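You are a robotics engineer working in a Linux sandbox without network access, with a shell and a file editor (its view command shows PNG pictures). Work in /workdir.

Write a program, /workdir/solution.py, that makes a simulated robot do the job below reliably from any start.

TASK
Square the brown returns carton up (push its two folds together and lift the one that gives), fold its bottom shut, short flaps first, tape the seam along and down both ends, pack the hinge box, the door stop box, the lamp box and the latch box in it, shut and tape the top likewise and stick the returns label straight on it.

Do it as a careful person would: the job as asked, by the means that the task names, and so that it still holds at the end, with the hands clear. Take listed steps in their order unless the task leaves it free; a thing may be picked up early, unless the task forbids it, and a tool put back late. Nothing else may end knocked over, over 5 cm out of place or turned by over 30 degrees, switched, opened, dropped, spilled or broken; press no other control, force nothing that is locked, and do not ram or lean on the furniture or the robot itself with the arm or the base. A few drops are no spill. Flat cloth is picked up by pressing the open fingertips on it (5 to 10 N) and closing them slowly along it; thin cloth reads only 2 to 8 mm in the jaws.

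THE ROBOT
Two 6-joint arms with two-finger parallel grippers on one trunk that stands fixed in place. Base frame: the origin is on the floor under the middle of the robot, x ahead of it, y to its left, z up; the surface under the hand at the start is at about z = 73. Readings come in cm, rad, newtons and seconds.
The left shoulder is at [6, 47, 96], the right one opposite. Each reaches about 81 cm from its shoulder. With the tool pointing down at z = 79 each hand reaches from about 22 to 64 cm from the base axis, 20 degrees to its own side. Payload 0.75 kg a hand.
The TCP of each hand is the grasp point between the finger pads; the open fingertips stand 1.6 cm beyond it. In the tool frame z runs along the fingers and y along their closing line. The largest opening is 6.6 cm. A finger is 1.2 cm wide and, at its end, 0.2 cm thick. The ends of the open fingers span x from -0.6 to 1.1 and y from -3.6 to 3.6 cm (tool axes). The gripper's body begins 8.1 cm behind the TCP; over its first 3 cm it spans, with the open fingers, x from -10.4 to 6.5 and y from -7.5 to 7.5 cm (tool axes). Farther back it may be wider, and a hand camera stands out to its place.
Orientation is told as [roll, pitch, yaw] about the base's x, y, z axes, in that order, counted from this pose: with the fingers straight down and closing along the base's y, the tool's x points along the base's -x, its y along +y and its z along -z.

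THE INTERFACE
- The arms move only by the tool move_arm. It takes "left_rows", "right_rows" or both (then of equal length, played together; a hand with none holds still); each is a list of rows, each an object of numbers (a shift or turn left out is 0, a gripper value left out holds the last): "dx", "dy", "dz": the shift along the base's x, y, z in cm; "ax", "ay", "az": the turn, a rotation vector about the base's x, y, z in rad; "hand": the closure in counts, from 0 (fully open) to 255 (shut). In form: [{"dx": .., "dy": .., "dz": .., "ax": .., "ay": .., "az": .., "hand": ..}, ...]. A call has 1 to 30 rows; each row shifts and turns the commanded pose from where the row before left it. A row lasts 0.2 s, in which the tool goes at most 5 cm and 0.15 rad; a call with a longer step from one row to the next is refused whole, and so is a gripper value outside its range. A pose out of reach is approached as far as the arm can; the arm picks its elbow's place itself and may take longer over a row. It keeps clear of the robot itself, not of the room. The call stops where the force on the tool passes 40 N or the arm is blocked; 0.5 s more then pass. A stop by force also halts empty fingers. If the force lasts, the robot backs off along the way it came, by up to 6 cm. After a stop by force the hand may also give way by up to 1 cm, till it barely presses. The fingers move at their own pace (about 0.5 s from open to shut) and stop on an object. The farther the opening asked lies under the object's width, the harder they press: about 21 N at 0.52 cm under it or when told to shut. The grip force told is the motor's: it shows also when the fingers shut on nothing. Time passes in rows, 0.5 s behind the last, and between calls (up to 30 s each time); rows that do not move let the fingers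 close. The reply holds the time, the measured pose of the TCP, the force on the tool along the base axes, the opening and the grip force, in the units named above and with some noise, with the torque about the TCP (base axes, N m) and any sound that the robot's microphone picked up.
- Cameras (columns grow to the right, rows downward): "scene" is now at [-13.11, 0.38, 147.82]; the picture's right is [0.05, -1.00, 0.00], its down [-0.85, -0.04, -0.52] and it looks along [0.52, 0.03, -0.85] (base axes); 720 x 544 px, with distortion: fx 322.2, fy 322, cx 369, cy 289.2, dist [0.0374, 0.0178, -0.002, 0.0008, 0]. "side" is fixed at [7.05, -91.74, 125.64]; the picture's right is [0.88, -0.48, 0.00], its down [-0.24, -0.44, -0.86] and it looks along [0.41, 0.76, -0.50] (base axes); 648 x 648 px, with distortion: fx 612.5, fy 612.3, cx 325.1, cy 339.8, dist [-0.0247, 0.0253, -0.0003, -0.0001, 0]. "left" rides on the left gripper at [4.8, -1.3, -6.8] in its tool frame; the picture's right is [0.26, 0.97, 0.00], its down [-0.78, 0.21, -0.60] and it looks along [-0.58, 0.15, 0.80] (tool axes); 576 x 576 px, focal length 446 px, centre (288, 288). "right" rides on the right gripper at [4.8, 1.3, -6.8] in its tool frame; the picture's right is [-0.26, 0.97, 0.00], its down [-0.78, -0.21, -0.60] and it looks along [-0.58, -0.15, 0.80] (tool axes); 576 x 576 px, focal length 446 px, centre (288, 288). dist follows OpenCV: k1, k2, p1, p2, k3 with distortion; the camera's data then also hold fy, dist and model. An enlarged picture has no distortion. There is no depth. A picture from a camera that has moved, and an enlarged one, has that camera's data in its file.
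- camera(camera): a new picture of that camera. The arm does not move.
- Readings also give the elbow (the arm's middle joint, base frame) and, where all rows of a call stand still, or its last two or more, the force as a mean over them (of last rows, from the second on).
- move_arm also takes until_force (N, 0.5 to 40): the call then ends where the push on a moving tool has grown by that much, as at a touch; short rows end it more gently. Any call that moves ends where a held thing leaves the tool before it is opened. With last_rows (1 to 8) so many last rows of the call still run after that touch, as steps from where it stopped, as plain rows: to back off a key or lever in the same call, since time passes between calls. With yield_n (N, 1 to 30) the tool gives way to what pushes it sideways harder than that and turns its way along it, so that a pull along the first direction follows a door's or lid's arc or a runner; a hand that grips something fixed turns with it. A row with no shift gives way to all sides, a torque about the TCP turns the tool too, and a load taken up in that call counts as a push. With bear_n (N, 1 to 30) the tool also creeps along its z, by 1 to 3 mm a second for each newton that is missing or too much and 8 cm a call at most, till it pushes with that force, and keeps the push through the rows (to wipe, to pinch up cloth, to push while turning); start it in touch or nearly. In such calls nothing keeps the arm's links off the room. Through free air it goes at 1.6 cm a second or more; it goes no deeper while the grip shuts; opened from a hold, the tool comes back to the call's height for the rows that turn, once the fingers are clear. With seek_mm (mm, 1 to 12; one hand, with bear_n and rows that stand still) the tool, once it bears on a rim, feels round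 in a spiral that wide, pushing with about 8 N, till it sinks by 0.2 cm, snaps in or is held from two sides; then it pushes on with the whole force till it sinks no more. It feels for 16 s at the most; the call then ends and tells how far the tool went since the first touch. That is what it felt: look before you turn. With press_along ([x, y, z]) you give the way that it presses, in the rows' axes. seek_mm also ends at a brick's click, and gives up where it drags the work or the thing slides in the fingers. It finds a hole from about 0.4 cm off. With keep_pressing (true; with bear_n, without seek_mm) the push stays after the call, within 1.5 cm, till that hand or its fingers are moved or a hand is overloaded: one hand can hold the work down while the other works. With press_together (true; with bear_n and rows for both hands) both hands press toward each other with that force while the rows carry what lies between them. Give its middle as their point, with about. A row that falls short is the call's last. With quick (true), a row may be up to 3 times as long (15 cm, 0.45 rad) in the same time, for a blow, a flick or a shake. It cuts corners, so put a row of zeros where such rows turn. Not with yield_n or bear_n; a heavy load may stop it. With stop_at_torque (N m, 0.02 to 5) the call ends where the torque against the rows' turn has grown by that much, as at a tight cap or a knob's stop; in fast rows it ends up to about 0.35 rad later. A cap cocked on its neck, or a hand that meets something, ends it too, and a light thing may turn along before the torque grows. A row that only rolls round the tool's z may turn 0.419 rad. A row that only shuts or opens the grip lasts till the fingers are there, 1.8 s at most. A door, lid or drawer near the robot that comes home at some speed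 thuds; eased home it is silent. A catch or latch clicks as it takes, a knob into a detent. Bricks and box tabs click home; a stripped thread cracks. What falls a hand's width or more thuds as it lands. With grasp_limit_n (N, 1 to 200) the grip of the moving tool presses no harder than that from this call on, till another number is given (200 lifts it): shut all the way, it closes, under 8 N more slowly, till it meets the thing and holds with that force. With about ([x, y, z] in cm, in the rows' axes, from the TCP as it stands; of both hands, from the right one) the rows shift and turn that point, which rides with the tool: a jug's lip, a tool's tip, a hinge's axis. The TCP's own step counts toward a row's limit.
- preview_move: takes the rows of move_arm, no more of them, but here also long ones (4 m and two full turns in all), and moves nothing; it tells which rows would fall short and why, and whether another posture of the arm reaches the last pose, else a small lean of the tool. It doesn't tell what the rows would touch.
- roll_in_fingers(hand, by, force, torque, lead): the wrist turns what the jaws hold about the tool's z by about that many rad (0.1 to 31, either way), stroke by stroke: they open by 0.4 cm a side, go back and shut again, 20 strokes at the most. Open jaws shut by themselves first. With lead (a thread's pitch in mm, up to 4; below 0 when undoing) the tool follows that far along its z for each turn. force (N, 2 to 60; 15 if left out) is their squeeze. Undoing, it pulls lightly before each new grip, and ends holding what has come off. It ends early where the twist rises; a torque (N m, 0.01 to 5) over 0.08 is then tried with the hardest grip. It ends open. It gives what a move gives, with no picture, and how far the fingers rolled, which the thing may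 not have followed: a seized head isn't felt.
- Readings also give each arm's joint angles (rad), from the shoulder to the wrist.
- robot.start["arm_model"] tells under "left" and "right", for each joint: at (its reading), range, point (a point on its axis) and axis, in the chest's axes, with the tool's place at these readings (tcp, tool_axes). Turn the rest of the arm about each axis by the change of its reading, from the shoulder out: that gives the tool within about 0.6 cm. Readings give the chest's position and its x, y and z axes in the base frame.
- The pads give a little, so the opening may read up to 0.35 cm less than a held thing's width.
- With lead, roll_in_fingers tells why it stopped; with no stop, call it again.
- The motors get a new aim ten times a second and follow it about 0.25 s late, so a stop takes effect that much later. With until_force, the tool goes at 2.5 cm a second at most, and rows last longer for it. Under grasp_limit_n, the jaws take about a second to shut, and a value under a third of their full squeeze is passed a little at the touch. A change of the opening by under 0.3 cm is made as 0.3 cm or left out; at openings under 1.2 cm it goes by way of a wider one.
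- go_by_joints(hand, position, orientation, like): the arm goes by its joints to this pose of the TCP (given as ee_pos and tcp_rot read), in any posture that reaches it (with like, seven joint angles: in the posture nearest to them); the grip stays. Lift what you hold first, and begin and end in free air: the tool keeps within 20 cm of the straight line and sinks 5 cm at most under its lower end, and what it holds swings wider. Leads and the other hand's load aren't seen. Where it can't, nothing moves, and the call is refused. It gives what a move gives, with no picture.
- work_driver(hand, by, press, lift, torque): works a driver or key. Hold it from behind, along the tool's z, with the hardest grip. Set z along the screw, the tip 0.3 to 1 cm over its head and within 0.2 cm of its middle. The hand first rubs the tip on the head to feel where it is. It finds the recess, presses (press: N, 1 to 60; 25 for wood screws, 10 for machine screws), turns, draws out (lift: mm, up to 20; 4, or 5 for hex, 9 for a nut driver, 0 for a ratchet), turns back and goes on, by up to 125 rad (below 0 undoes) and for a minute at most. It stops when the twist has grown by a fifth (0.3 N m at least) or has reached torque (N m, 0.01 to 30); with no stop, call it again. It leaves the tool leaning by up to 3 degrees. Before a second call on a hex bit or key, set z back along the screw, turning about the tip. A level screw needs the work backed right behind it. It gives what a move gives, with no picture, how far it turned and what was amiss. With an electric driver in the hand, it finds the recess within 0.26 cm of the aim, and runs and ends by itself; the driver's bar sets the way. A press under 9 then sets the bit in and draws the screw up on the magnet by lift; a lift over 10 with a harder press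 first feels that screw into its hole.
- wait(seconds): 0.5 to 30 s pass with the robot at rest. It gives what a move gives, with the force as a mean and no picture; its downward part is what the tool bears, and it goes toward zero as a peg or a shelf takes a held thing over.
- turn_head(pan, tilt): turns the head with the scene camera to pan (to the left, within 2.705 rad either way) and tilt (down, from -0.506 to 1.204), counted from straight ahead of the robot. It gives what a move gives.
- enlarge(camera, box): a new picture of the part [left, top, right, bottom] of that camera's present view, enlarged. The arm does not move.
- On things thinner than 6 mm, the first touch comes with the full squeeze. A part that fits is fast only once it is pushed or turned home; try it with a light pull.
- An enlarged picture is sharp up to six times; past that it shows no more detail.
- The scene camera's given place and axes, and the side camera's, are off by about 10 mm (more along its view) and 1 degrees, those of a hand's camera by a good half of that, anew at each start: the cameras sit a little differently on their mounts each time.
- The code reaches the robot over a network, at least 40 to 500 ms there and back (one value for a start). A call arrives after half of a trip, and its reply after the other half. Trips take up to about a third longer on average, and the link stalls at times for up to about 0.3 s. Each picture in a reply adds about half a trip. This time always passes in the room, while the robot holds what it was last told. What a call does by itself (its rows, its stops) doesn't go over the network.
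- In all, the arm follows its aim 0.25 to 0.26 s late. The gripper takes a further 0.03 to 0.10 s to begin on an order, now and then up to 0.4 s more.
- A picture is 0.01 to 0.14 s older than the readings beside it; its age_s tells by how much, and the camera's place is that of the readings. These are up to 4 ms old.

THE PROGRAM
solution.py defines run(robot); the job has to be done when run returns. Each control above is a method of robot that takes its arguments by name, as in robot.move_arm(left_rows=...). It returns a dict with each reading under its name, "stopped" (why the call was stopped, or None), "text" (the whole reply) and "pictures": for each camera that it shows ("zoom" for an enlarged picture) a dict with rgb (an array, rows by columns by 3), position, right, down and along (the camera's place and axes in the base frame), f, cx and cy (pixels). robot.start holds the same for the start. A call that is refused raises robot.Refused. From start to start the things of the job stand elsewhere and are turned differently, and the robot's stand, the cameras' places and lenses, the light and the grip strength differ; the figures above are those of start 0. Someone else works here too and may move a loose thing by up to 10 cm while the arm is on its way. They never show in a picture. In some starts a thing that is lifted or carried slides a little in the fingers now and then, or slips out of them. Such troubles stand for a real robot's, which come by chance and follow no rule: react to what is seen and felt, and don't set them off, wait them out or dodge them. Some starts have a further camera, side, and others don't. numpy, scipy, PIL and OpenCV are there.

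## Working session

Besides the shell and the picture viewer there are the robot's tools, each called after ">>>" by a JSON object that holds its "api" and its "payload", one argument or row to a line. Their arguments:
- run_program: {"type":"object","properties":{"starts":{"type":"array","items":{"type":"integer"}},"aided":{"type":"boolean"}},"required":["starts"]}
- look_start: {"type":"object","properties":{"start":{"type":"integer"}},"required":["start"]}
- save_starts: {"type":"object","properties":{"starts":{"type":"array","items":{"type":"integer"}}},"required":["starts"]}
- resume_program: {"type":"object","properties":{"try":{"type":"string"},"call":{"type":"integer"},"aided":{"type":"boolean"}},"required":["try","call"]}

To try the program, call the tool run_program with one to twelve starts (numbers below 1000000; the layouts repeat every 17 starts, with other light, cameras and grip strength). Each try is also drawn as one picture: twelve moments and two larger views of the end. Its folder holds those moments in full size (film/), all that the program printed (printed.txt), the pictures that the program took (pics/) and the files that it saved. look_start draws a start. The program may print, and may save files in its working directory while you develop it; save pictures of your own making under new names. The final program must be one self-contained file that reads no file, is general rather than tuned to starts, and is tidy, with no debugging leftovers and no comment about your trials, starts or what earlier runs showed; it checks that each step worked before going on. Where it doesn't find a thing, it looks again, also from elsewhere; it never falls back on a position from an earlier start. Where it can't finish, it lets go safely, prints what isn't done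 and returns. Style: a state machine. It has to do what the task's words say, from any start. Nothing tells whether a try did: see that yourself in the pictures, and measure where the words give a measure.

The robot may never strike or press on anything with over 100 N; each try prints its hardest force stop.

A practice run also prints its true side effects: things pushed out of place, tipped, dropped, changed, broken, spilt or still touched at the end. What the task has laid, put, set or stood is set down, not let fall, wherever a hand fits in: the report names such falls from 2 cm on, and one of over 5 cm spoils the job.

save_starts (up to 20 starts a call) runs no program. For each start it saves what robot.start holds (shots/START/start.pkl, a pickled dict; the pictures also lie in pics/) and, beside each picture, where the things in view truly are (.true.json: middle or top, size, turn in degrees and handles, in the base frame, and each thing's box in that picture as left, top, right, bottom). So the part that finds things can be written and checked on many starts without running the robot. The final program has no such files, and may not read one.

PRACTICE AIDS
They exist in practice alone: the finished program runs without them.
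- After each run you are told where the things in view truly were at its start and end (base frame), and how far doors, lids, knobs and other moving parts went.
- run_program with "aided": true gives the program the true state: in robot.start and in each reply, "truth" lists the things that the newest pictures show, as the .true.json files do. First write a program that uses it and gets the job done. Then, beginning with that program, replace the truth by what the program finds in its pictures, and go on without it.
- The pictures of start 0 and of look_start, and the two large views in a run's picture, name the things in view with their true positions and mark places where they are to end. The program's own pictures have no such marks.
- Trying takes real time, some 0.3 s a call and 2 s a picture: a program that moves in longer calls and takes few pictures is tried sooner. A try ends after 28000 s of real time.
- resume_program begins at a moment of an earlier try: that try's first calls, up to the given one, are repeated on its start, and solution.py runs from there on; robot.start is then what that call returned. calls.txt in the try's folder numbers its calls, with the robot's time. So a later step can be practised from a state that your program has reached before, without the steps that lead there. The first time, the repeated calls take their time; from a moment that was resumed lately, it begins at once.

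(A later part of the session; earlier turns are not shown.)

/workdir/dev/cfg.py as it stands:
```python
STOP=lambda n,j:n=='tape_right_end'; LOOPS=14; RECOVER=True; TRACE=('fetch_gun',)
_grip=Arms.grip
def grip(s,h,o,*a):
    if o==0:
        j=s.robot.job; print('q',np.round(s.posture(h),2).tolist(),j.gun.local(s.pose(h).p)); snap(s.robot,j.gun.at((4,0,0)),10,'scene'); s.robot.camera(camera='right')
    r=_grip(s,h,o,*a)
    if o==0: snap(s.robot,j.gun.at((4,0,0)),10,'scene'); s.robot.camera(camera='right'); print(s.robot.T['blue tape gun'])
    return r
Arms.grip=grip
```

```bash
cd /workdir; echo 'STOP=None; LOOPS=14; RECOVER=True' > dev/cfg.py; cat src/a_base.py
```

```text
"""Set up, pack, tape and label a returns carton with two arms.

Lengths are in cm and forces in N. Joint angles are in rad, all other angles in degrees.
"""
import itertools
from dataclasses import dataclass, field, replace
from typing import NamedTuple

import cv2
import numpy as np
from scipy.optimize import least_squares
from scipy.spatial.transform import Rotation

X, Y, Z = np.eye(3)
LEFT, RIGHT = HANDS = ("left", "right")
BENCH = 73.0
JAW = 6.6


class Trouble(Exception):
    """A step did not go as planned; the state machine looks again and goes on from what it sees."""


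# ---------------------------------------------------------------- geometry

def sin(a):
    return np.sin(np.radians(a))


def cos(a):
    return np.cos(np.radians(a))


def wrap(a, period=360):
    return (a + period / 2) % period - period / 2


def norm(v):
    return np.linalg.norm(v, axis=-1)


def unit(v):
    return np.asarray(v, float) / norm(v)[..., None]


def heading(az):
    return np.stack([cos(az), sin(az), np.zeros_like(az, float)], -1)


def azimuth(v):
    return np.degrees(np.arctan2(v[..., 1], v[..., 0]))


def level(p, z=0.0):
    return np.array([p[0], p[1], z])


def exp(v):
    return Rotation.from_rotvec(v).as_matrix()


def log(R):
    return Rotation.from_matrix(R).as_rotvec()


def turn(axis, angle):
    return exp(np.radians(angle) * np.asarray(axis, float))


def axes(z, y):
    z = unit(z)
    y = unit(y - z * (y @ z))
    return np.stack([np.cross(y, z), y, z], 1)


def tool(az, tilt, roll=0):
    """Tool axes: pointing toward az, tilt off straight down; at roll 0 the jaws close level."""
    return axes(sin(tilt) * heading(az) - cos(tilt) * Z, heading(az + 90)) @ turn(Z, roll)


class Pose(NamedTuple):
    p: np.ndarray
    R: np.ndarray

    def at(self, local):
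        return self.p + np.asarray(local, float) @ self.R.T

    def local(self, point):
        return (np.asarray(point, float) - self.p) @ self.R

    def shifted(self, by):
        return Pose(self.p + by, self.R)

    def back(self, by):
        return self.shifted(-by * self.R[:, 2])

    def turned(self, axis, angle, about):
        R = turn(axis, angle)
        return Pose(about + R @ (self.p - about), R @ self.R)

    def toward(self, other, share):
        return Pose(self.p + share * (other.p - self.p), exp(share * log(other.R @ self.R.T)) @ self.R)

    def __matmul__(self, other):
        return Pose(self.at(other.p), self.R @ other.R)

    def inverse(self):
        return Pose(-self.p @ self.R, self.R.T)


def placing(local, point, R):
    """The pose with axes R whose local point lies at the given one."""
    return Pose(np.asarray(point, float) - R @ np.asarray(local, float), R)


def tip(point, R, side=0, opening=JAW):
    """The pose with the fingertips' middle, or with one fingertip, at a point."""
    return placing((0, side * opening / 2, 1.6), point, R)


# ---------------------------------------------------------------- arm model

SHOULDER_AS_TOLD = {LEFT: np.array([6, 47, 96.0]), RIGHT: np.array([6, -47, 96.0])}
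SHOULDER = dict(SHOULDER_AS_TOLD)
MIRROR = {LEFT: np.array([-1, 1, 1, -1, 1, -1]), RIGHT: np.ones(6)}
LOWEST = np.array([-3.05, -1.81, 0.3, -3.02, -1.8, -3.02])
HIGHEST = np.array([3.05, 1.2, 3.05, 3.02, 2.16, 3.02])
STIFFNESS = np.array([85, 270, 200, 55, 75, 22.0])
SAG = np.array([0, 2.7, 1.9, 10, 7.5, 0]) / 1000
FRICTION = np.array([4.3, 5.5, 8.5, 4, 3.2, 6.5]) / 1000
LOAD_FRICTION = np.array([0, 0.9, 0, 0, 0, 0]) / 1000
DOWN = np.diag([-1.0, 1, -1])


def spin(axis, angle):
    i, j = (axis + 1) % 3, (axis + 2) % 3
    R = np.zeros(np.shape(angle) + (3, 3))
    R[..., axis, axis] = 1
    R[..., i, i] = R[..., j, j] = np.cos(angle)
    R[..., j, i] = np.sin(angle)
    R[..., i, j] = -R[..., j, i]
    return R


def links(hand, q):
    """Elbow, wrist and the axes behind each joint, for one posture or many."""
    q = q * MIRROR[hand]
    frames = list(itertools.accumulate((spin(a, q[..., j]) for j, a in enumerate((2, 1, 1, 2, 1, 2))), np.matmul))
    elbow = SHOULDER[hand] + frames[1] @ np.array([6, 0, 30.0])
    return elbow, elbow + 30 * frames[2][..., 2], frames


def forward(hand, q):
    _, wrist, frames = links(hand, q)
    return Pose(wrist + 20 * frames[5][..., 2], frames[5])


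def inverse(hand, pose):
    """Both postures for a pose, whatever the joints' ranges; none where it is too far."""
    w = pose.p - 20 * pose.R[:, 2] - SHOULDER[hand]
    d, upper = norm(w), np.hypot(6, 30)
    if not 2 < d < upper + 29.99:
        return []
    bend = np.arctan2(6, 30)
    q1 = np.arctan2(w[1], w[0])
    q2 = np.arctan2(np.hypot(w[0], w[1]), w[2]) - np.arccos((upper ** 2 + d * d - 900) / (2 * upper * d)) - bend
    q3 = np.pi - np.arccos((upper ** 2 + 900 - d * d) / (60 * upper)) + bend
    M = (spin(2, q1) @ spin(1, q2 + q3)).T @ pose.R
    return [MIRROR[hand] * [q1, q2, q3, np.arctan2(s * M[1, 2], s * M[0, 2]), s * np.arccos(np.clip(M[2, 2], -1, 1)),
                            np.arctan2(s * M[2, 1], -s * M[2, 0])] for s in (1, -1)]


def joint_room(q):
    return np.minimum(q - LOWEST, HIGHEST - q).min(-1)


def reaches(hand, pose):
    return any(joint_room(q) > 0.12 for q in inverse(hand, pose))


def nearest_posture(hand, pose, q):
    """The posture for a pose that the arm comes to from q without a jump."""
    options = [q + wrap(s - q, 2 * np.pi) for s in inverse(hand, pose)]
    return min(options, key=lambda s: abs(s - q).sum(), default=None)


def between(start, poses, step, twist):
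    """The straight way through the poses, in short steps."""
    out = []
    for goal in poses:
        n = steps_needed(start, goal, step, twist)
        out += [start.toward(goal, (i + 1) / n) for i in range(n)]
        start = goal
    return out


def steps_needed(a, b, step, twist):
    return max(1, int(np.ceil(max(norm(b.p - a.p) / step, norm(log(b.R @ a.R.T)) / twist) - 1e-6)))


def follow(hand, q, poses):
    """The postures along the straight way through the poses; None where it leaves the arm's reach."""
    out = [q]
    for pose in between(forward(hand, q), poses, 2, 0.08):
        out.append(nearest_posture(hand, pose, out[-1]))
        if out[-1] is None:
            return None
    return np.array(out)


def raised(hand, pose, by, q=None):
    """A pose lifted straight up, and leant outward as little as the wrist needs (coming from q, if given)."""
    top = pose.shifted(by * Z)
    axis = unit(np.cross(top.p - SHOULDER[hand], Z))
    for lean in (0, 8, 16, 28, 45):
        leant = top.turned(axis, lean, top.p)
        ways = [follow(hand, start, [leant]) for start in (inverse(hand, leant) if q is None else [q])]
        if any(way is not None and joint_room(way[-1]) > 0.05 for way in ways):
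            return leant
    return top


def joint_torques(hand, q, point, force):
    elbow, wrist, frames = links(hand, q)
    origins = np.array([SHOULDER[hand]] * 2 + [elbow] + [wrist] * 3)
    directions = np.array([R[:, a] for R, a in zip(frames, (2, 1, 1, 2, 1, 2))]) * MIRROR[hand][:, None]
    return np.cross(directions, (point - origins) / 100) @ force


def weight_torques(hand, q):
    elbow, wrist, frames = links(hand, q)
    index = np.arange(6)
    return (joint_torques(hand, q, wrist + frames[5] @ [-1.5, 0, 10], -10 * Z)
            + joint_torques(hand, q, (elbow + wrist) / 2, -8 * Z) * (index < 3)
            + joint_torques(hand, q, (elbow + SHOULDER[hand]) / 2, -6 * Z) * (index < 2))


# ---------------------------------------------------------------- keeping clear

class Block(NamedTuple):
    pose: Pose
    half: np.ndarray


def block(centre, size, az=0.0):
    return Block(Pose(np.asarray(centre, float), turn(Z, az)), np.asarray(size, float) / 2)


FURNITURE = [block((60, 0, BENCH - 10), (120, 240, 20)), block((-3, 0, 73.3), (40, 124, 20))]


def hand_balls(hand, opening):
    """Balls (x, y, z, radius) round the gripper in the tool frame."""
    y = opening / 2
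    balls = [(x, s * (y + dy), z, r) for s in (1, -1) for x, dy, z, r in (
        (0.1, 0.1, 1.1, 0.6), (0, 0.4, -0.6, 1.1), (0, 0.8, -2.8, 1.7), (0, 1.3, -5.6, 2.3))]
    balls += [(x, y, -9.4, 1.9) for x in (-1.9, 1.3) for y in (-5.9, -3, 0, 3, 5.9)]
    balls += [(5.2, 1.4 if hand == RIGHT else -1.4, -7.9, 1.7), (-8.8, 0, -12, 3.3), (-5, 0, -12.5, 2.5)]
    balls += [(0, 0, z, 3.8) for z in (-13.5, -17, -21)]
    return np.array(balls)


def arm_balls(hand, q, carried):
    """Centres and radii of the balls round an arm, for one posture or many."""
    elbow, wrist, frames = links(hand, q)
    R = frames[5]
    centres = (wrist + 20 * R[..., 2])[..., None, :] + carried[:, :3] @ np.swapaxes(R, -1, -2)
    share = np.linspace(0, 0.85, 6)[:, None]
    fore = elbow[..., None, :] + share * (wrist - elbow)[..., None, :]
    upper = elbow[..., None, :] + share[1:4] * (SHOULDER[hand] - elbow)[..., None, :]
    return np.concatenate([centres, fore, upper], -2), np.r_[carried[:, 3], [3.6] * 9]


class Space:
    """What one arm has to keep clear of."""

    def __init__(self, hand, carried, blocks, other=None):
        self.hand, self.carried, self.other = hand, carried, other
        self.origins = np.array([b.pose.p for b in blocks])
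        self.axes = np.array([b.pose.R for b in blocks])
        self.halves = np.array([b.half for b in blocks])

    def gaps(self, q):
        """The balls' centres, and the gap from each ball to each obstacle."""
        centres, radii = arm_balls(self.hand, q, self.carried)
        out = abs(np.einsum("...bi,bij->...bj", centres[..., None, :] - self.origins, self.axes)) - self.halves
        gaps = norm(np.maximum(out, 0)) + np.minimum(out.max(-1), 0)
        if self.other is not None:
            apart = (norm(centres[..., None, :] - self.other[0]) - self.other[1]).min(-1)
            gaps = np.concatenate([gaps, apart[..., None]], -1)
        return centres, gaps - radii[:, None]

    def room(self, q):
        """The least gap, but for that between the fingers and the bench."""
        gaps = self.gaps(q)[1]
        gaps[..., :8, 0] = np.inf
        return gaps.min()

    def path(self, start, goal, rng, margin=2.5):
        """Postures to pass on straight joint moves from start to goal, or None."""
        ends = [self.gaps(start), self.gaps(goal)]

        def free(a, b):
            q = np.linspace(a, b, int(abs(b - a) @ [30, 30, 25, 10, 12, 8]) + 3)
            for part in (q[::5], q):
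                centres, gaps = self.gaps(part)
                need = np.minimum(*(g + 0.2 * norm(centres - c)[..., None] - 0.6 for c, g in ends))
                if (gaps < np.minimum(need, margin)).any():
                    return False
            return True

        def length(*way):
            return sum(norm((b - a) * [3, 3, 2, 1, 1, 0.7]) for a, b in zip(way, way[1:]))

        if free(start, goal):
            return [goal]
        firsts, lasts = [], []
        lifted = [nearest_posture(self.hand, raised(self.hand, forward(self.hand, q), by, q), q)
                  for q in (start, goal) for by in (6, 12, 18)]
        for spread in (0.12, 0.25, 0.45, 0.8):
            vias = start + rng.uniform(-0.1, 1.1, (120, 1)) * (goal - start)
            vias += spread * (rng.normal(size=vias.shape) * [0.7, 0.5, 0.7, 1, 1, 1] - [0, 0.5, 0, 0, 0, 0])
            vias = np.array([q for q in lifted if q is not None and spread < 0.2] + list(vias))
            if start[4] * goal[4] > 0:
                vias = vias[vias[:, 4] * np.sign(goal[4]) > min(0.35, abs(start[4]), abs(goal[4]))]
            for via in sorted(vias[joint_room(vias) > 0.1], key=lambda v: length(start, v, goal)):
                first, last = free(start, via), free(via, goal)
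                if first and last:
                    return [via, goal]
                firsts += [via] * first
                lasts += [via] * last
            pairs = sorted(itertools.product(firsts, lasts), key=lambda ab: length(start, *ab, goal))
            for a, b in pairs[:150]:
                if free(a, b):
                    return [a, b, goal]
        return None
```

```bash
cd /workdir; cat src/b_arms.py src/g_main.py src/z_dev.py
```

```text
# ---------------------------------------------------------------- the arms

class Refusal(Trouble):
    """The robot has refused a call, and nothing has moved."""


class Push(NamedTuple):
    """A pose at which the hand also pushes with a force, at the TCP or at another point."""
    pose: Pose
    force: np.ndarray = np.zeros(3)
    point: np.ndarray = None


class Arms:
    """Moves the soft arms, making up for their sag and friction, and keeps their readings."""

    def __init__(self, robot):
        self.robot, self.reply = robot, robot.start
        self.rng = np.random.default_rng(0)
        self.offset, self.shift, self.aim, self.goal, self.bias = {}, {}, {}, {}, {}
        for hand in HANDS:
            self.correct(hand, np.zeros(6), np.zeros(3))
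        self.drift = {h: np.zeros(6) for h in HANDS}
        self.load = {h: np.zeros((0, 4)) for h in HANDS}
        self.weight = {h: (np.zeros(3), 0.0) for h in HANDS}
        self.sounds = ""

    def correct(self, hand, offset, shift):
        """Notes how far an arm's joints and its shoulder are from where the readings put them."""
        self.offset[hand], self.shift[hand], SHOULDER[hand] = offset, shift, SHOULDER_AS_TOLD[hand] + shift
        self.take_stock(hand)

    def as_read(self, hand, readings):
        """The pose that the robot tells, or has to be told, for these readings of the joints."""
        return forward(hand, readings).shifted(-self.shift[hand])

    def read_pose(self, hand):
        R = Rotation.from_euler("xyz", self.reply[hand + "_tcp_rot"]).as_matrix() @ DOWN
        return Pose(np.array(self.reply[hand + "_ee_pos"], float), R)

    def posture(self, hand):
        return np.delete(np.array(self.reply[hand + "_joint angles"], float), 2) + self.offset[hand]

    def pose(self, hand):
        """Where a hand truly is."""
        q = self.posture(hand)
        return self.read_pose(hand) @ self.as_read(hand, q - self.offset[hand]).inverse() @ forward(hand, q)

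    def opening(self, hand):
        return self.reply[hand + "_gripper_width"]

    def force(self, hand):
        return np.array(self.reply[hand + "_force"], float)

    def carry(self, hand, balls=(), middle=np.zeros(3), weight=0.0):
        """Notes the balls round what a hand holds, and its weight."""
        self.load[hand], self.weight[hand] = np.reshape(balls, (-1, 4)), (middle, weight)

    def carried(self, hand, opening=None):
        return np.vstack([hand_balls(hand, self.opening(hand) if opening is None else opening), self.load[hand]])

    def balls(self, hand):
        return arm_balls(hand, self.posture(hand), self.carried(hand))

    def swept(self, hand, poses):
        """The balls that an arm passes through on its way from where it is through the poses."""
        way = follow(hand, self.posture(hand), poses)
        if way is None:
            raise Trouble(f"the {hand} arm can't follow its way")
        centres, radii = arm_balls(hand, way[::4], self.carried(hand))
        return centres.reshape(-1, 3), np.tile(radii, len(centres))

    def room(self, hand, poses, blocks, opening=JAW, other=None):
        """How well a hand can go through the poses: its least gap, or less where a joint comes near its end."""
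        space = Space(hand, self.carried(hand, opening), FURNITURE + list(blocks), other)
        ways = [follow(hand, q, poses[1:]) for q in inverse(hand, poses[0])]
        return max((min(space.room(way), 12 * joint_room(way).min()) for way in ways if way is not None), default=-99)

    def leeway(self, hand, poses):
        """How far the joints stay from their ends, and the wrist from being straight, on the way through the poses."""
        ways = [follow(hand, q, poses[1:]) for q in inverse(hand, poses[0])]
        return max((min(joint_room(way).min(), abs(way[:, 4]).min()) for way in ways if way is not None), default=-1)

    def call(self, name, **arguments):
        try:
            self.reply = getattr(self.robot, name)(**arguments)
        except self.robot.Refused as refusal:
            raise Refusal(f"{name} was refused: {refusal}")
        self.sounds += " ".join(line for line in self.reply["text"].splitlines() if line.startswith("heard"))
        return self.reply["stopped"] or ("out of reach" if "out of reach" in self.reply["text"] else None)

    def heard(self):
        """The sounds since this was last asked."""
        sounds, self.sounds = self.sounds, ""
        return sounds

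    def take_stock(self, hand):
        """Starts afresh from where the hand stands, after a move that the robot ended or steered."""
        self.aim[hand], self.goal[hand] = self.read_pose(hand), Push(self.pose(hand))
        self.bias[hand] = np.zeros(3)

    def commanded(self, hand, q, drift, push):
        """The posture to command so that the arm stands at q, having moved that way, and pushes."""
        weight = weight_torques(hand, q)
        middle, load = self.weight[hand]
        torques = (joint_torques(hand, q, push.pose.p if push.point is None else push.point, push.force)
                   + joint_torques(hand, q, push.pose.at(middle), load * Z))
        return q - self.offset[hand] - SAG * weight + drift * (FRICTION + LOAD_FRICTION * abs(weight)) + torques / STIFFNESS

    def commands(self, hand, pushes):
        q = nearest_posture(hand, self.goal[hand].pose, self.posture(hand))
        q, drift, out = self.posture(hand) if q is None else q, self.drift[hand], []
        for push in pushes:
            last, q = q, nearest_posture(hand, push.pose, q)
            if q is None or joint_room(q) < -0.03 and abs(q[4]) > 0.35:
                raise Trouble(f"the {hand} arm can't reach {push.pose.p.round()}")
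            drift = np.clip(drift + (q - last) / 0.003, -1, 1)
            command = self.commanded(hand, q, drift, push)
            command[2] = max(command[2], 0.3)
            out.append(self.as_read(hand, command).shifted(self.bias[hand]))
        return out, drift

    def move(self, left=None, right=None, step=2.0, twist=0.09, grip=None, rest=0, **options):
        """Moves the hands in step along straight ways through poses or pushes; tells why it ended early."""
        ways = {h: [w] if isinstance(w, tuple) else list(w) for h, w in zip(HANDS, (left, right)) if w is not None}
        count = max(map(len, ways.values()))
        last, fine = {h: self.goal[h] for h in ways}, {h: [] for h in ways}
        for i in range(count):
            goals = {h: w[min(i, len(w) - 1)] for h, w in ways.items()}
            goals = {h: g if isinstance(g, Push) else Push(g) for h, g in goals.items()}
            n = max(max(steps_needed(last[h].pose, g.pose, step, twist), int(norm(g.force - last[h].force) / 4))
                    for h, g in goals.items())
            for h, g in goals.items():
                for share in np.arange(1, n + 1) / n:
                    pose = last[h].pose.toward(g.pose, share)
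                    point = None if g.point is None else pose.at(g.pose.local(g.point))
                    fine[h].append(Push(pose, last[h].force + share * (g.force - last[h].force), point))
            last = goals
        planned = {h: self.commands(h, fine[h] + fine[h][-1:] * rest) for h in ways}
        for h in ways:
            self.goal[h], self.drift[h] = last[h], planned[h][1]
        return self.send({h: planned[h][0] for h in ways}, grip or {}, options)

    def send(self, aims, grip, options):
        rows = {h: [] for h in aims}
        for i in range(len(next(iter(aims.values())))):
            n = max(steps_needed(self.aim[h], aims[h][i], 4.5, 0.14) for h in aims)
            for h in aims:
                old, self.aim[h] = self.aim[h], aims[h][i]
                values = np.r_[self.aim[h].p - old.p, log(self.aim[h].R @ old.R.T)] / n
                rows[h] += [row(values, grip.get(h))] * n
        for i in range(0, len(rows[h]), 30):
            stop = self.call("move_arm", **{h + "_rows": r[i:i + 30] for h, r in rows.items()}, **options)
            if stop or "bear_n" in options:
                for h in aims:
                    self.take_stock(h)
            if stop:
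                return stop
        return None

    def glide(self, left=None, right=None, **options):
        """Like move, for ways on which nothing should stop the hands."""
        stop = self.move(left, right, **options)
        if stop:
            raise Trouble(f"a move ended early: {stop}")

    def error(self, hand):
        """How far the TCP, or the point that pushes, still has to go."""
        pose, _, point = self.goal[hand]
        local = np.zeros(3) if point is None else pose.local(point)
        return pose.at(local) - self.pose(hand).at(local)

    def steer(self, hand, across):
        """Makes up, from the next move on, for what the hand is off in one direction."""
        self.bias[hand] = self.bias[hand] + 0.7 * np.clip(self.error(hand) @ across, -0.8, 0.8) * across

    def settle(self, *hands, tolerance=0.25, tries=2, limit=2.0, free=None):
        """Corrects what is left between the hands and their goals, except along the free direction."""
        for _ in range(tries):
            off = {h: self.error(h) if free is None else self.error(h) - free * (self.error(h) @ free) for h in hands}
            off = {h: e for h, e in off.items() if norm(e) > tolerance}
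            if not off:
                break
            for h, e in off.items():
                bias = self.bias[h] + e
                self.bias[h] = bias * min(1, limit / norm(bias))
            self.glide(**{h: self.goal[h] for h in off})

    def reach(self, left=None, right=None, tolerance=0.25, **options):
        self.glide(left, right, **options)
        self.settle(*(h for h, way in zip(HANDS, (left, right)) if way is not None), tolerance=tolerance)

    def press(self, hand, pose, force, point=None, within=2.0):
        """Pushes on from a pose till the hand bears with the force; gives the pose at which it does."""
        way, gone = unit(force), 0.0
        for _ in range(8):
            self.glide(**{hand: Push(pose.shifted(gone * way), force, None if point is None else point + gone * way)}, step=0.5)
            ahead = -self.error(hand) @ way
            gone += ahead
            if abs(ahead) < 0.12:
                return pose.shifted(gone * way)
            if gone > within:
                break
        raise Trouble(f"the {hand} hand finds nothing to press on")

    def track(self, hand, pushes, tolerance=0.5, tries=2, limit=2.5):
        """Goes through pushes one by one, and pushes harder or less where the hand stays off them."""
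        for push in pushes:
            self.glide(**{hand: push}, step=1.5)
            self.settle(hand, tolerance=tolerance, tries=tries, limit=limit)

    def rise(self, hand, by):
        self.glide(**{hand: raised(hand, self.pose(hand), by, self.posture(hand))})

    def grip(self, hand, opening, limit=200):
        """Sets the jaws to an opening, or shuts them with a force up to the limit; gives the opening reached."""
        self.call("move_arm", **{hand + "_rows": [{"hand": closure(opening)}]}, grasp_limit_n=limit)
        return self.opening(hand)

    def wait(self, seconds=0.5):
        self.call("wait", seconds=seconds)

    def best_posture(self, hand, poses, gently=False):
        """The posture at the first pose from which the rest are followed best, and its worth."""
        best = None, -np.inf
        for q in inverse(hand, poses[0]):
            way = follow(hand, q, poses[1:])
            if way is not None and joint_room(way).min() > 0:
                jump = abs(np.diff(way, axis=0)).max(initial=0)
                worth = min(joint_room(way).min(), 0.4) - 0.3 * max(jump - 0.3, 0)
                best = max(best, (q, worth - (0.06 if gently else 0.02) * abs(q - self.posture(hand)).sum()), key=lambda b: b[1])
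        return best

    def travel(self, hand, poses, blocks, gently=False):
        """Takes a hand round the blocks to the first pose, in a posture that suits the later ones."""
        poses = [poses] if isinstance(poses, Pose) else poses
        goal = self.best_posture(hand, poses, gently)[0]
        if goal is None:
            raise Trouble(f"the {hand} arm has no posture for {poses[0].p.round()}")
        self.go_to(hand, goal, blocks, gently)

    def go_to(self, hand, goal, blocks, gently=False):
        space = Space(hand, self.carried(hand), FURNITURE + list(blocks), self.balls(LEFT if hand == RIGHT else RIGHT))
        self.bias[hand] = np.zeros(3)
        for margin in (2.5, 1.2, 4):
            path = space.path(self.posture(hand), goal, self.rng, margin)
            try:
                if path is not None:
                    return self.pass_through(hand, path, gently)
            except Refusal:
                continue
        raise Trouble(f"the {hand} arm has no free way to {forward(hand, goal).p.round()}")

    def pass_through(self, hand, path, gently):
        for start, end in zip([self.posture(hand)] + path, path):
            way = np.linspace(start, end, int(abs(end - start).max() / 0.1) + 2)
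            if gently and abs(way[:, 4]).min() > 0.2:
                self.glide(**{hand: [forward(hand, q) for q in way[1:]]}, step=4, twist=0.12)
                continue
            for q in np.linspace(start, end, int(abs(end - start).max() / (0.6 if gently else 1.3)) + 2)[1:]:
                self.swing(hand, q)

    def swing(self, hand, q):
        drift, goal = np.clip((q - self.posture(hand)) / 0.02, -1, 1), Push(forward(hand, q))
        command = np.clip(self.commanded(hand, q, drift, goal), LOWEST, HIGHEST)
        aim = self.as_read(hand, command)
        stop = self.call("go_by_joints", hand=hand, position=aim.p.tolist(), like=np.insert(command, 2, 0).tolist(),
                         orientation=Rotation.from_matrix(aim.R @ DOWN).as_euler("xyz").tolist())
        self.aim[hand], self.goal[hand], self.drift[hand] = aim, goal, drift
        if stop:
            self.take_stock(hand)
            raise Trouble(f"the {hand} arm was stopped on its way: {stop}")

    def middle(self):
        return (self.pose(LEFT).p + self.pose(RIGHT).p) / 2

    def carry_between(self, frames, force):
        """Both hands press toward each other while the point between them moves as the frames do."""
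        frames, rest = frames[:31], frames[30:]
        about, rows = (self.read_pose(LEFT).p + self.read_pose(RIGHT).p) / 2, {}
        for hand in HANDS:
            held, postures = frames[0].inverse() @ self.pose(hand), [self.posture(hand)]
            for frame in frames[1:]:
                postures.append(nearest_posture(hand, frame @ held, postures[-1]))
                if postures[-1] is None:
                    raise Trouble(f"the {hand} arm can't follow the carry")
            read = [self.as_read(hand, q - self.offset[hand]) for q in postures]
            point = read[0].local(about)
            rows[hand] = [row(np.r_[b.at(point) - a.at(point), log(b.R @ a.R.T)]) for a, b in zip(read, read[1:])]
        stop = self.call("move_arm", left_rows=rows[LEFT], right_rows=rows[RIGHT], bear_n=force, press_together=True,
                         about=(about - self.read_pose(RIGHT).p).tolist())
        for hand in HANDS:
            self.take_stock(hand)
        if stop:
            raise Trouble(f"the carry ended early: {stop}")
        if len(rest) > 1:
            self.carry_between(rest, force)


def closure(opening):
    return int(np.clip(255 * (1 - opening / JAW), 0, 255))


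def row(values, opening=None):
    out = dict(zip(("dx", "dy", "dz", "ax", "ay", "az"), map(float, values)))
    return out if opening is None else {**out, "hand": closure(opening)}


MOST_VISITS, MOST_TROUBLES = 16, 24
LEFT_TO_DO = ("squaring the carton up and shutting and taping its bottom", "turning it over", "packing the boxes",
              "shutting and taping its top", "sticking the label on")


class Job(Opening, Shutting, Taping, Turning, Packing, Labelling):
    """The state machine: each state does one step, checks it and names the next state."""

    def survey(self):
        for hand in HANDS:
            self.arms.travel(hand, PARK[hand], UNSEEN)
        self.eyes.calibrate()
        self.find_things()
        self.carton = self.eyes.find_flat_carton()
        return self.drag_flat

    def find_things(self):
        gun = self.eyes.gun(self.gun)
        if self.gun_home is None or self.gun is not None and self.gun_in_place:
            self.gun_home = gun
        self.gun, self.tray = gun, self.eyes.tray()
        self.boxes = {name: self.eyes.box(name, self.boxes.get(name)) for name in BOXES if name not in self.packed}
        if not self.label_off:
            self.label = self.eyes.label(self.label)

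    def withdraw(self, hand):
        """Draws a hand a little way back from whatever it touches."""
        arms, pose = self.arms, self.arms.pose(hand)
        arms.take_stock(hand)
        if 0.05 < arms.opening(hand) < 1 and not len(arms.load[hand]):
            arms.grip(hand, 3)
        space = Space(hand, arms.carried(hand), FURNITURE + self.others() + self.carton.blocks())
        away = unit(level(pose.p - self.carton.pose.p))
        starts = pose.back(4), pose.shifted(4 * Z), pose.shifted(3 * away), pose.shifted(-3 * away)
        ways = [[start, raised(hand, start, 8, arms.posture(hand))] for start in starts]

        def cramped(way):
            postures = follow(hand, arms.posture(hand), way)
            if postures is None or joint_room(postures).min() < -0.03:
                return np.inf
            return np.maximum(1 - space.gaps(postures)[1], 0).sum((1, 2)).mean()

        way = min(ways, key=cramped)
        if np.isfinite(cramped(way)) and space.room(arms.posture(hand)) < 3:
            arms.move(**{hand: way}, step=1, until_force=25)

    def recover(self):
        """Puts down what the hands hold, takes them away and goes on from how things are seen to stand."""
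        arms = self.arms
        if self.carton is None:
            return self.survey
        self.withdraw(RIGHT)
        self.withdraw(LEFT)
        if self.label_off and len(arms.load[LEFT]):
            return self.lay_label
        if self.gun is None and arms.opening(RIGHT) > 1:
            self.park(LEFT)
            self.put_gun_back()
        for hand in HANDS:
            if len(arms.load[hand]) and self.stage == PACKING and arms.opening(hand) > 2:
                self.put_box_back(hand)
            arms.carry(hand)
        self.park()
        self.find_things()
        self.carton = self.eyes.carton_anyhow(self.carton)
        return self.next_step()

    def next_step(self):
        carton = self.carton
        lying = abs(abs(carton.roll) - 90) < 45
        if self.stage == LABELLING:
            return self.press_label if self.label_off else self.peel_label
        if self.stage == PACKING and abs(carton.roll) > 135:
            self.carton, self.stage = carton.turned_over(), TURNING
        elif self.stage == TURNING and lying:
            self.carton, self.stage = carton.turned_over(), PACKING
        elif self.stage == BOTTOM and not -45 < carton.roll < 135:
            self.carton = carton.turned_over()
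        if self.stage == TURNING:
            return self.lay_on_side
        if lying:
            return self.set_upright if carton.corner > 55 else self.push_out if carton.corner > 10 else self.drag_flat
        if self.stage == PACKING:
            return self.pack
        if min(carton.near, carton.far) > 35:
            return self.hold_long_flaps
        return self.hold_far_flap if carton.far > 35 else self.fold_short_flaps

    def step(self, state):
        try:
            return state()
        except Trouble as trouble:
            print(f"{state.__name__}: {trouble}")
            self.troubles += 1
            return self.recover


# ================================================================ dev only
import pickle, builtins, traceback, warnings, os, time
warnings.filterwarnings('ignore')
np.set_printoptions(precision=1,suppress=True,linewidth=220)
_log=open('log.txt','w')
def print(*a,**k):
    _log.write(' '.join(map(str,a))+'\n'); _log.flush()
class Spy:
    "counts calls, keeps the newest truth, stores pictures' truth"
    def __init__(s,robot):
        s.robot=robot; s.Refused=robot.Refused; s.start=robot.start; s.T={}; s.last={}; s.n=0; s.t=robot.start.get('t',0); s.note(robot.start); s.state=''; s.reply=robot.start
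    def note(s,r):
        s.t=r.get('t',s.t)
        if 'left_ee_pos' in r: s.reply=r
        if r.get('truth') and r.get('pictures'):
            s.last={t['name'].replace('brown returns carton','C'):t for t in r['truth']}; s.T.update(s.last)
    def __getattr__(s,name):
        if name.startswith('__'): raise AttributeError(name)
        def f(**k):
            s.n+=1; r=getattr(s.robot,name)(**k); s.note(r)
            if name in('camera','enlarge'):
                with open('shots.pkl','ab') as o: pickle.dump(dict(n=s.n,state=s.state,call=name,args=k,truth=r.get('truth'),reply={a:b for a,b in s.reply.items() if a.startswith(('left_','right_'))}),o)
                return r
            ex=[l for l in r['text'].split('\n') if l and not l.startswith(('t:','left_','right_','chest','head ','head:','left joints','right joints','stops so far','hardest press'))]
            if ex: print(f'   ! {s.n} {s.t}',str(ex)[:200])
            if FILM and s.state in FILM and name=='move_arm':
                j=s.job; j.arms.reply=r; snap(s,j.carton.lid.p,FILM[s.state],CAM); c,up=true_carton(s.last,j.carton); a=j.arms; print(' ~',s.n,cs_(c).split('|')[0].replace('roll ','r'),'L',c.lid.local(a.pose(LEFT).at((0,-a.opening(LEFT)/2,1.6))),'R',c.lid.local(a.pose(RIGHT).at((0,0,1.6))),'bias',a.bias[LEFT]@c.lid.R)
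            if TRACE and s.state in TRACE and name!='wait':
                a=s.job.arms; a.reply=r
                for h in HANDS:
                    if (BOTH or h+'_rows' in k) and name=='move_arm': st(a,h)
            return r
        return f
BOTH=False; RENAME={}; FILM={}; CAM='side'; TRACE=(); STOP=None; RESUME=None; HOOK={}
def st(a,h,tag=''):
    print(f'  {tag} n={a.robot.n} t={a.robot.t} {h[0]} p{a.pose(h).p} err{a.error(h)} P{a.goal[h].force} F{a.force(h)} w{a.opening(h)}')
def _proj(c,P):
    P=np.asarray(P,float)-c['position']; return np.array([c['f']*(P@c['right'])/(P@c['along'])+c['cx'],c['f']*(P@c['down'])/(P@c['along'])+c['cy']])
def snap(robot,P,rad=20,cam='side'):
    if not hasattr(Spy,'cams'): Spy.cams={}
    if cam not in Spy.cams:
        try: Spy.cams[cam]=robot.camera(camera=cam)['pictures'][cam]
        except robot.Refused: Spy.cams[cam]=None
    if Spy.cams[cam] is None: return snap(robot,P,rad,'scene')
    c=Spy.cams[cam]; uv=_proj(c,P); s=c['f']*rad/np.linalg.norm(np.array(P)-c['position']); H,W=c['rgb'].shape[:2]
    return robot.enlarge(camera=cam,box=[int(max(0,uv[0]-1.32*s)),int(max(0,uv[1]-s)),int(min(W,uv[0]+1.32*s)),int(min(H,uv[1]+s))])
def cs_(c): return f'({c.x:.1f},{c.y:.1f}) yaw {c.yaw:.0f} roll {c.roll:.0f} th {c.corner:.1f} N{c.near:.0f} F{c.far:.0f} L{c.left:.0f} R{c.right:.0f} | '+' '.join(f'{x:.0f}' for x in c[9:])
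def true_carton(T,guess):
    "the model fitted to the true parts; gives the carton and its height above resting"
    best=None; W=('front','back','left','right')
    for flip,spun in itertools.product((0,1),(0,1)):
        w=list(W)
        if flip: w[:2]=w[1::-1]
        if spun: w=[w[1],w[0],w[3],w[2]]
        ends=('top','bottom') if flip else('bottom','top')
        names=['C' if x=='front' else f'C {x} wall' for x in w]+[f'C {x} {e} flap' for e in ends for x in w]
        v=np.array(guess,float)
        for k,f in(('C left wall',0),('C right wall',0),('C back wall',1)):
            if k in T: v[4]=180-T[k]['now'] if f!=flip else T[k]['now']
        for i,k in enumerate(names[4:]):
            if k in T: v[5+i]=T[k]['now']
        idx=[i for i,k in enumerate(names) if k in T]
        if len(idx)<3: return guess,0
        P=np.array([T[names[i]]['centre'] for i in idx])
        def f(x): return np.r_[(carton_panels(np.r_[x[:4],v[4:]])[0][idx]+x[4]*Z-P).ravel(),1e-3*(x[2:4]-v[2:4])]
        r=least_squares(f,np.r_[v[:4],0]); cost=r.cost+1e-3*(abs(wrap(r.x[2]-guess.yaw))+abs(wrap(r.x[3]-guess.roll)))
        if best is None or cost<best[0]: best=cost,Carton(*r.x[:2],wrap(r.x[2]),wrap(r.x[3]),*v[4:]),r.x[4]
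    return best[1:]
def true_gun(t,G0):
    c,h=np.array(t['centre']),np.array(t['handles'][0])
    def f(x):
        G=exp(x)@G0; u=G[:,0]
        return np.r_[(G@[9.35,1.8,0]-(c-h))/.06,(np.degrees(np.arccos(np.clip(G[2,2],-1,1)))-t['tilt'])/.4,(u[1]*cos(t['yaw'])-u[0]*sin(t['yaw']))/.01,x/.15]
    return Pose(h,exp(least_squares(f,np.zeros(3)).x)@G0)
class TrueEyes(Cameras):
    @property
    def robot(s): return s.arms.robot
    def see(s,P,rad,name):
        snap(s.robot,P,rad,'scene')
        if name not in s.robot.last: s.robot.camera(camera='scene')
        if name not in s.robot.T: raise Trouble(name+' is not in view')
        return s.robot.T[name]
    def carton(s,guess,**doubts):
        snap(s.robot,guess.pose.p,24,'scene'); c,up=true_carton(s.robot.last,guess); print(f'    carton n={s.robot.n}',cs_(c),f'up {up:.1f}'); return c
    def calibrate(s):
        t0=time.process_time(); Cameras.calibrate(s); print('    calibrated',round(time.process_time()-t0),'s',*[np.degrees(s.arms.offset[h]) for h in HANDS],s.mounts['scene'].p,np.degrees(log(s.mounts['scene'].R)))
    def carton_anyhow(s,guess): return s.carton(guess)
    def taped_end(s,c): s.robot.camera(camera='right'); return True
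    def taped_seam(s,c): return True
    def held_label(s,p): snap(s.robot,p.at((0,0,5)),12,'scene')
    def find_flat_carton(s): return s.carton(Carton(42,-22,-90,**FLAT))
    def gun(s,near=None):
        t=s.see((43,-55,76) if near is None else near.at((9,0,0)),20,'blue tape gun'); return Pose(level(t['handles'][0],BENCH+GUN_HEIGHT),turn(Z,t['yaw']))
    def held_gun(s,guess): return true_gun(s.see(guess.at((12,0,0)),17,'blue tape gun'),guess.R)
    def tray(s):
        t=s.see((37,17,74),20,'spares tray'); return Pose(level(t['centre'],BENCH),turn(Z,t['yaw']))
    def label(s,near=None):
        t=s.see((54,12,80) if near is None else near.p,16,'returns label'); return Pose(np.array(t['centre']),turn(Z,t['yaw']+90))
    def box(s,name,near=None):
        t=s.see((37,17,76) if near is None else near.pose.p,16 if near is None else 10,name); return block(t['centre'],BOXES[name],t['yaw'])
if 'Eyes' not in globals(): Eyes=TrueEyes
def run(robot):
    robot=Spy(robot)
    if RESUME:
        name,robot.n,robot.T,data=pickle.loads(RESUME); job=Job.__new__(Job); job.__dict__=_thaw(data); name=RENAME.get(name,name); job.arms.robot=robot; robot.reply=job.arms.reply; [job.__dict__.setdefault(k,v) for k,v in Job(robot).__dict__.items()]; job.arms.__dict__.setdefault('shift',{h:np.zeros(3) for h in HANDS}); SHOULDER.update({h:SHOULDER_AS_TOLD[h]+job.arms.shift[h] for h in HANDS})
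    else: name='survey'; job=Job(robot)
    robot.job=job; state=getattr(job,name); counts={}
    try:
        while state:
            name=robot.state=state.__name__; counts[name]=counts.get(name,0)+1
            job.arms.robot=None; job.arms.reply={k:v for k,v in job.arms.reply.items() if k not in('pictures','truth','arm_model')}
            with open('states.pkl','ab') as o: pickle.dump((name,robot.n,pickle.dumps((name,robot.n,robot.T,_freeze(job.__dict__)))),o)
            job.arms.robot=robot
            print(f'== {name} n={robot.n} t={robot.t}')
            if STOP and STOP(name,job) or counts[name]>LOOPS or job.troubles>TROUBLES: break
            if name in HOOK: HOOK[name](job)
            state=job.step(state) if RECOVER else state()
    except Exception:
        print('FAILED',''.join(traceback.format_exc().splitlines(True)[-7:])); snap(robot,(40,-15,85),34)
        for h in HANDS: st(job.arms,h)
LOOPS=5; RECOVER=False; TROUBLES=8
import io
class _P(pickle.Pickler):
    def persistent_id(s,o):
        return o.__name__ if isinstance(o,type) and globals().get(o.__name__) is o and o.__module__==Pose.__module__ else None
class _U(pickle.Unpickler):
    def persistent_load(s,n): return globals()[n]
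def _freeze(o):
    b=io.BytesIO(); _P(b).dump(o); return b.getvalue()
def _thaw(b): return _U(io.BytesIO(b)).load()
```

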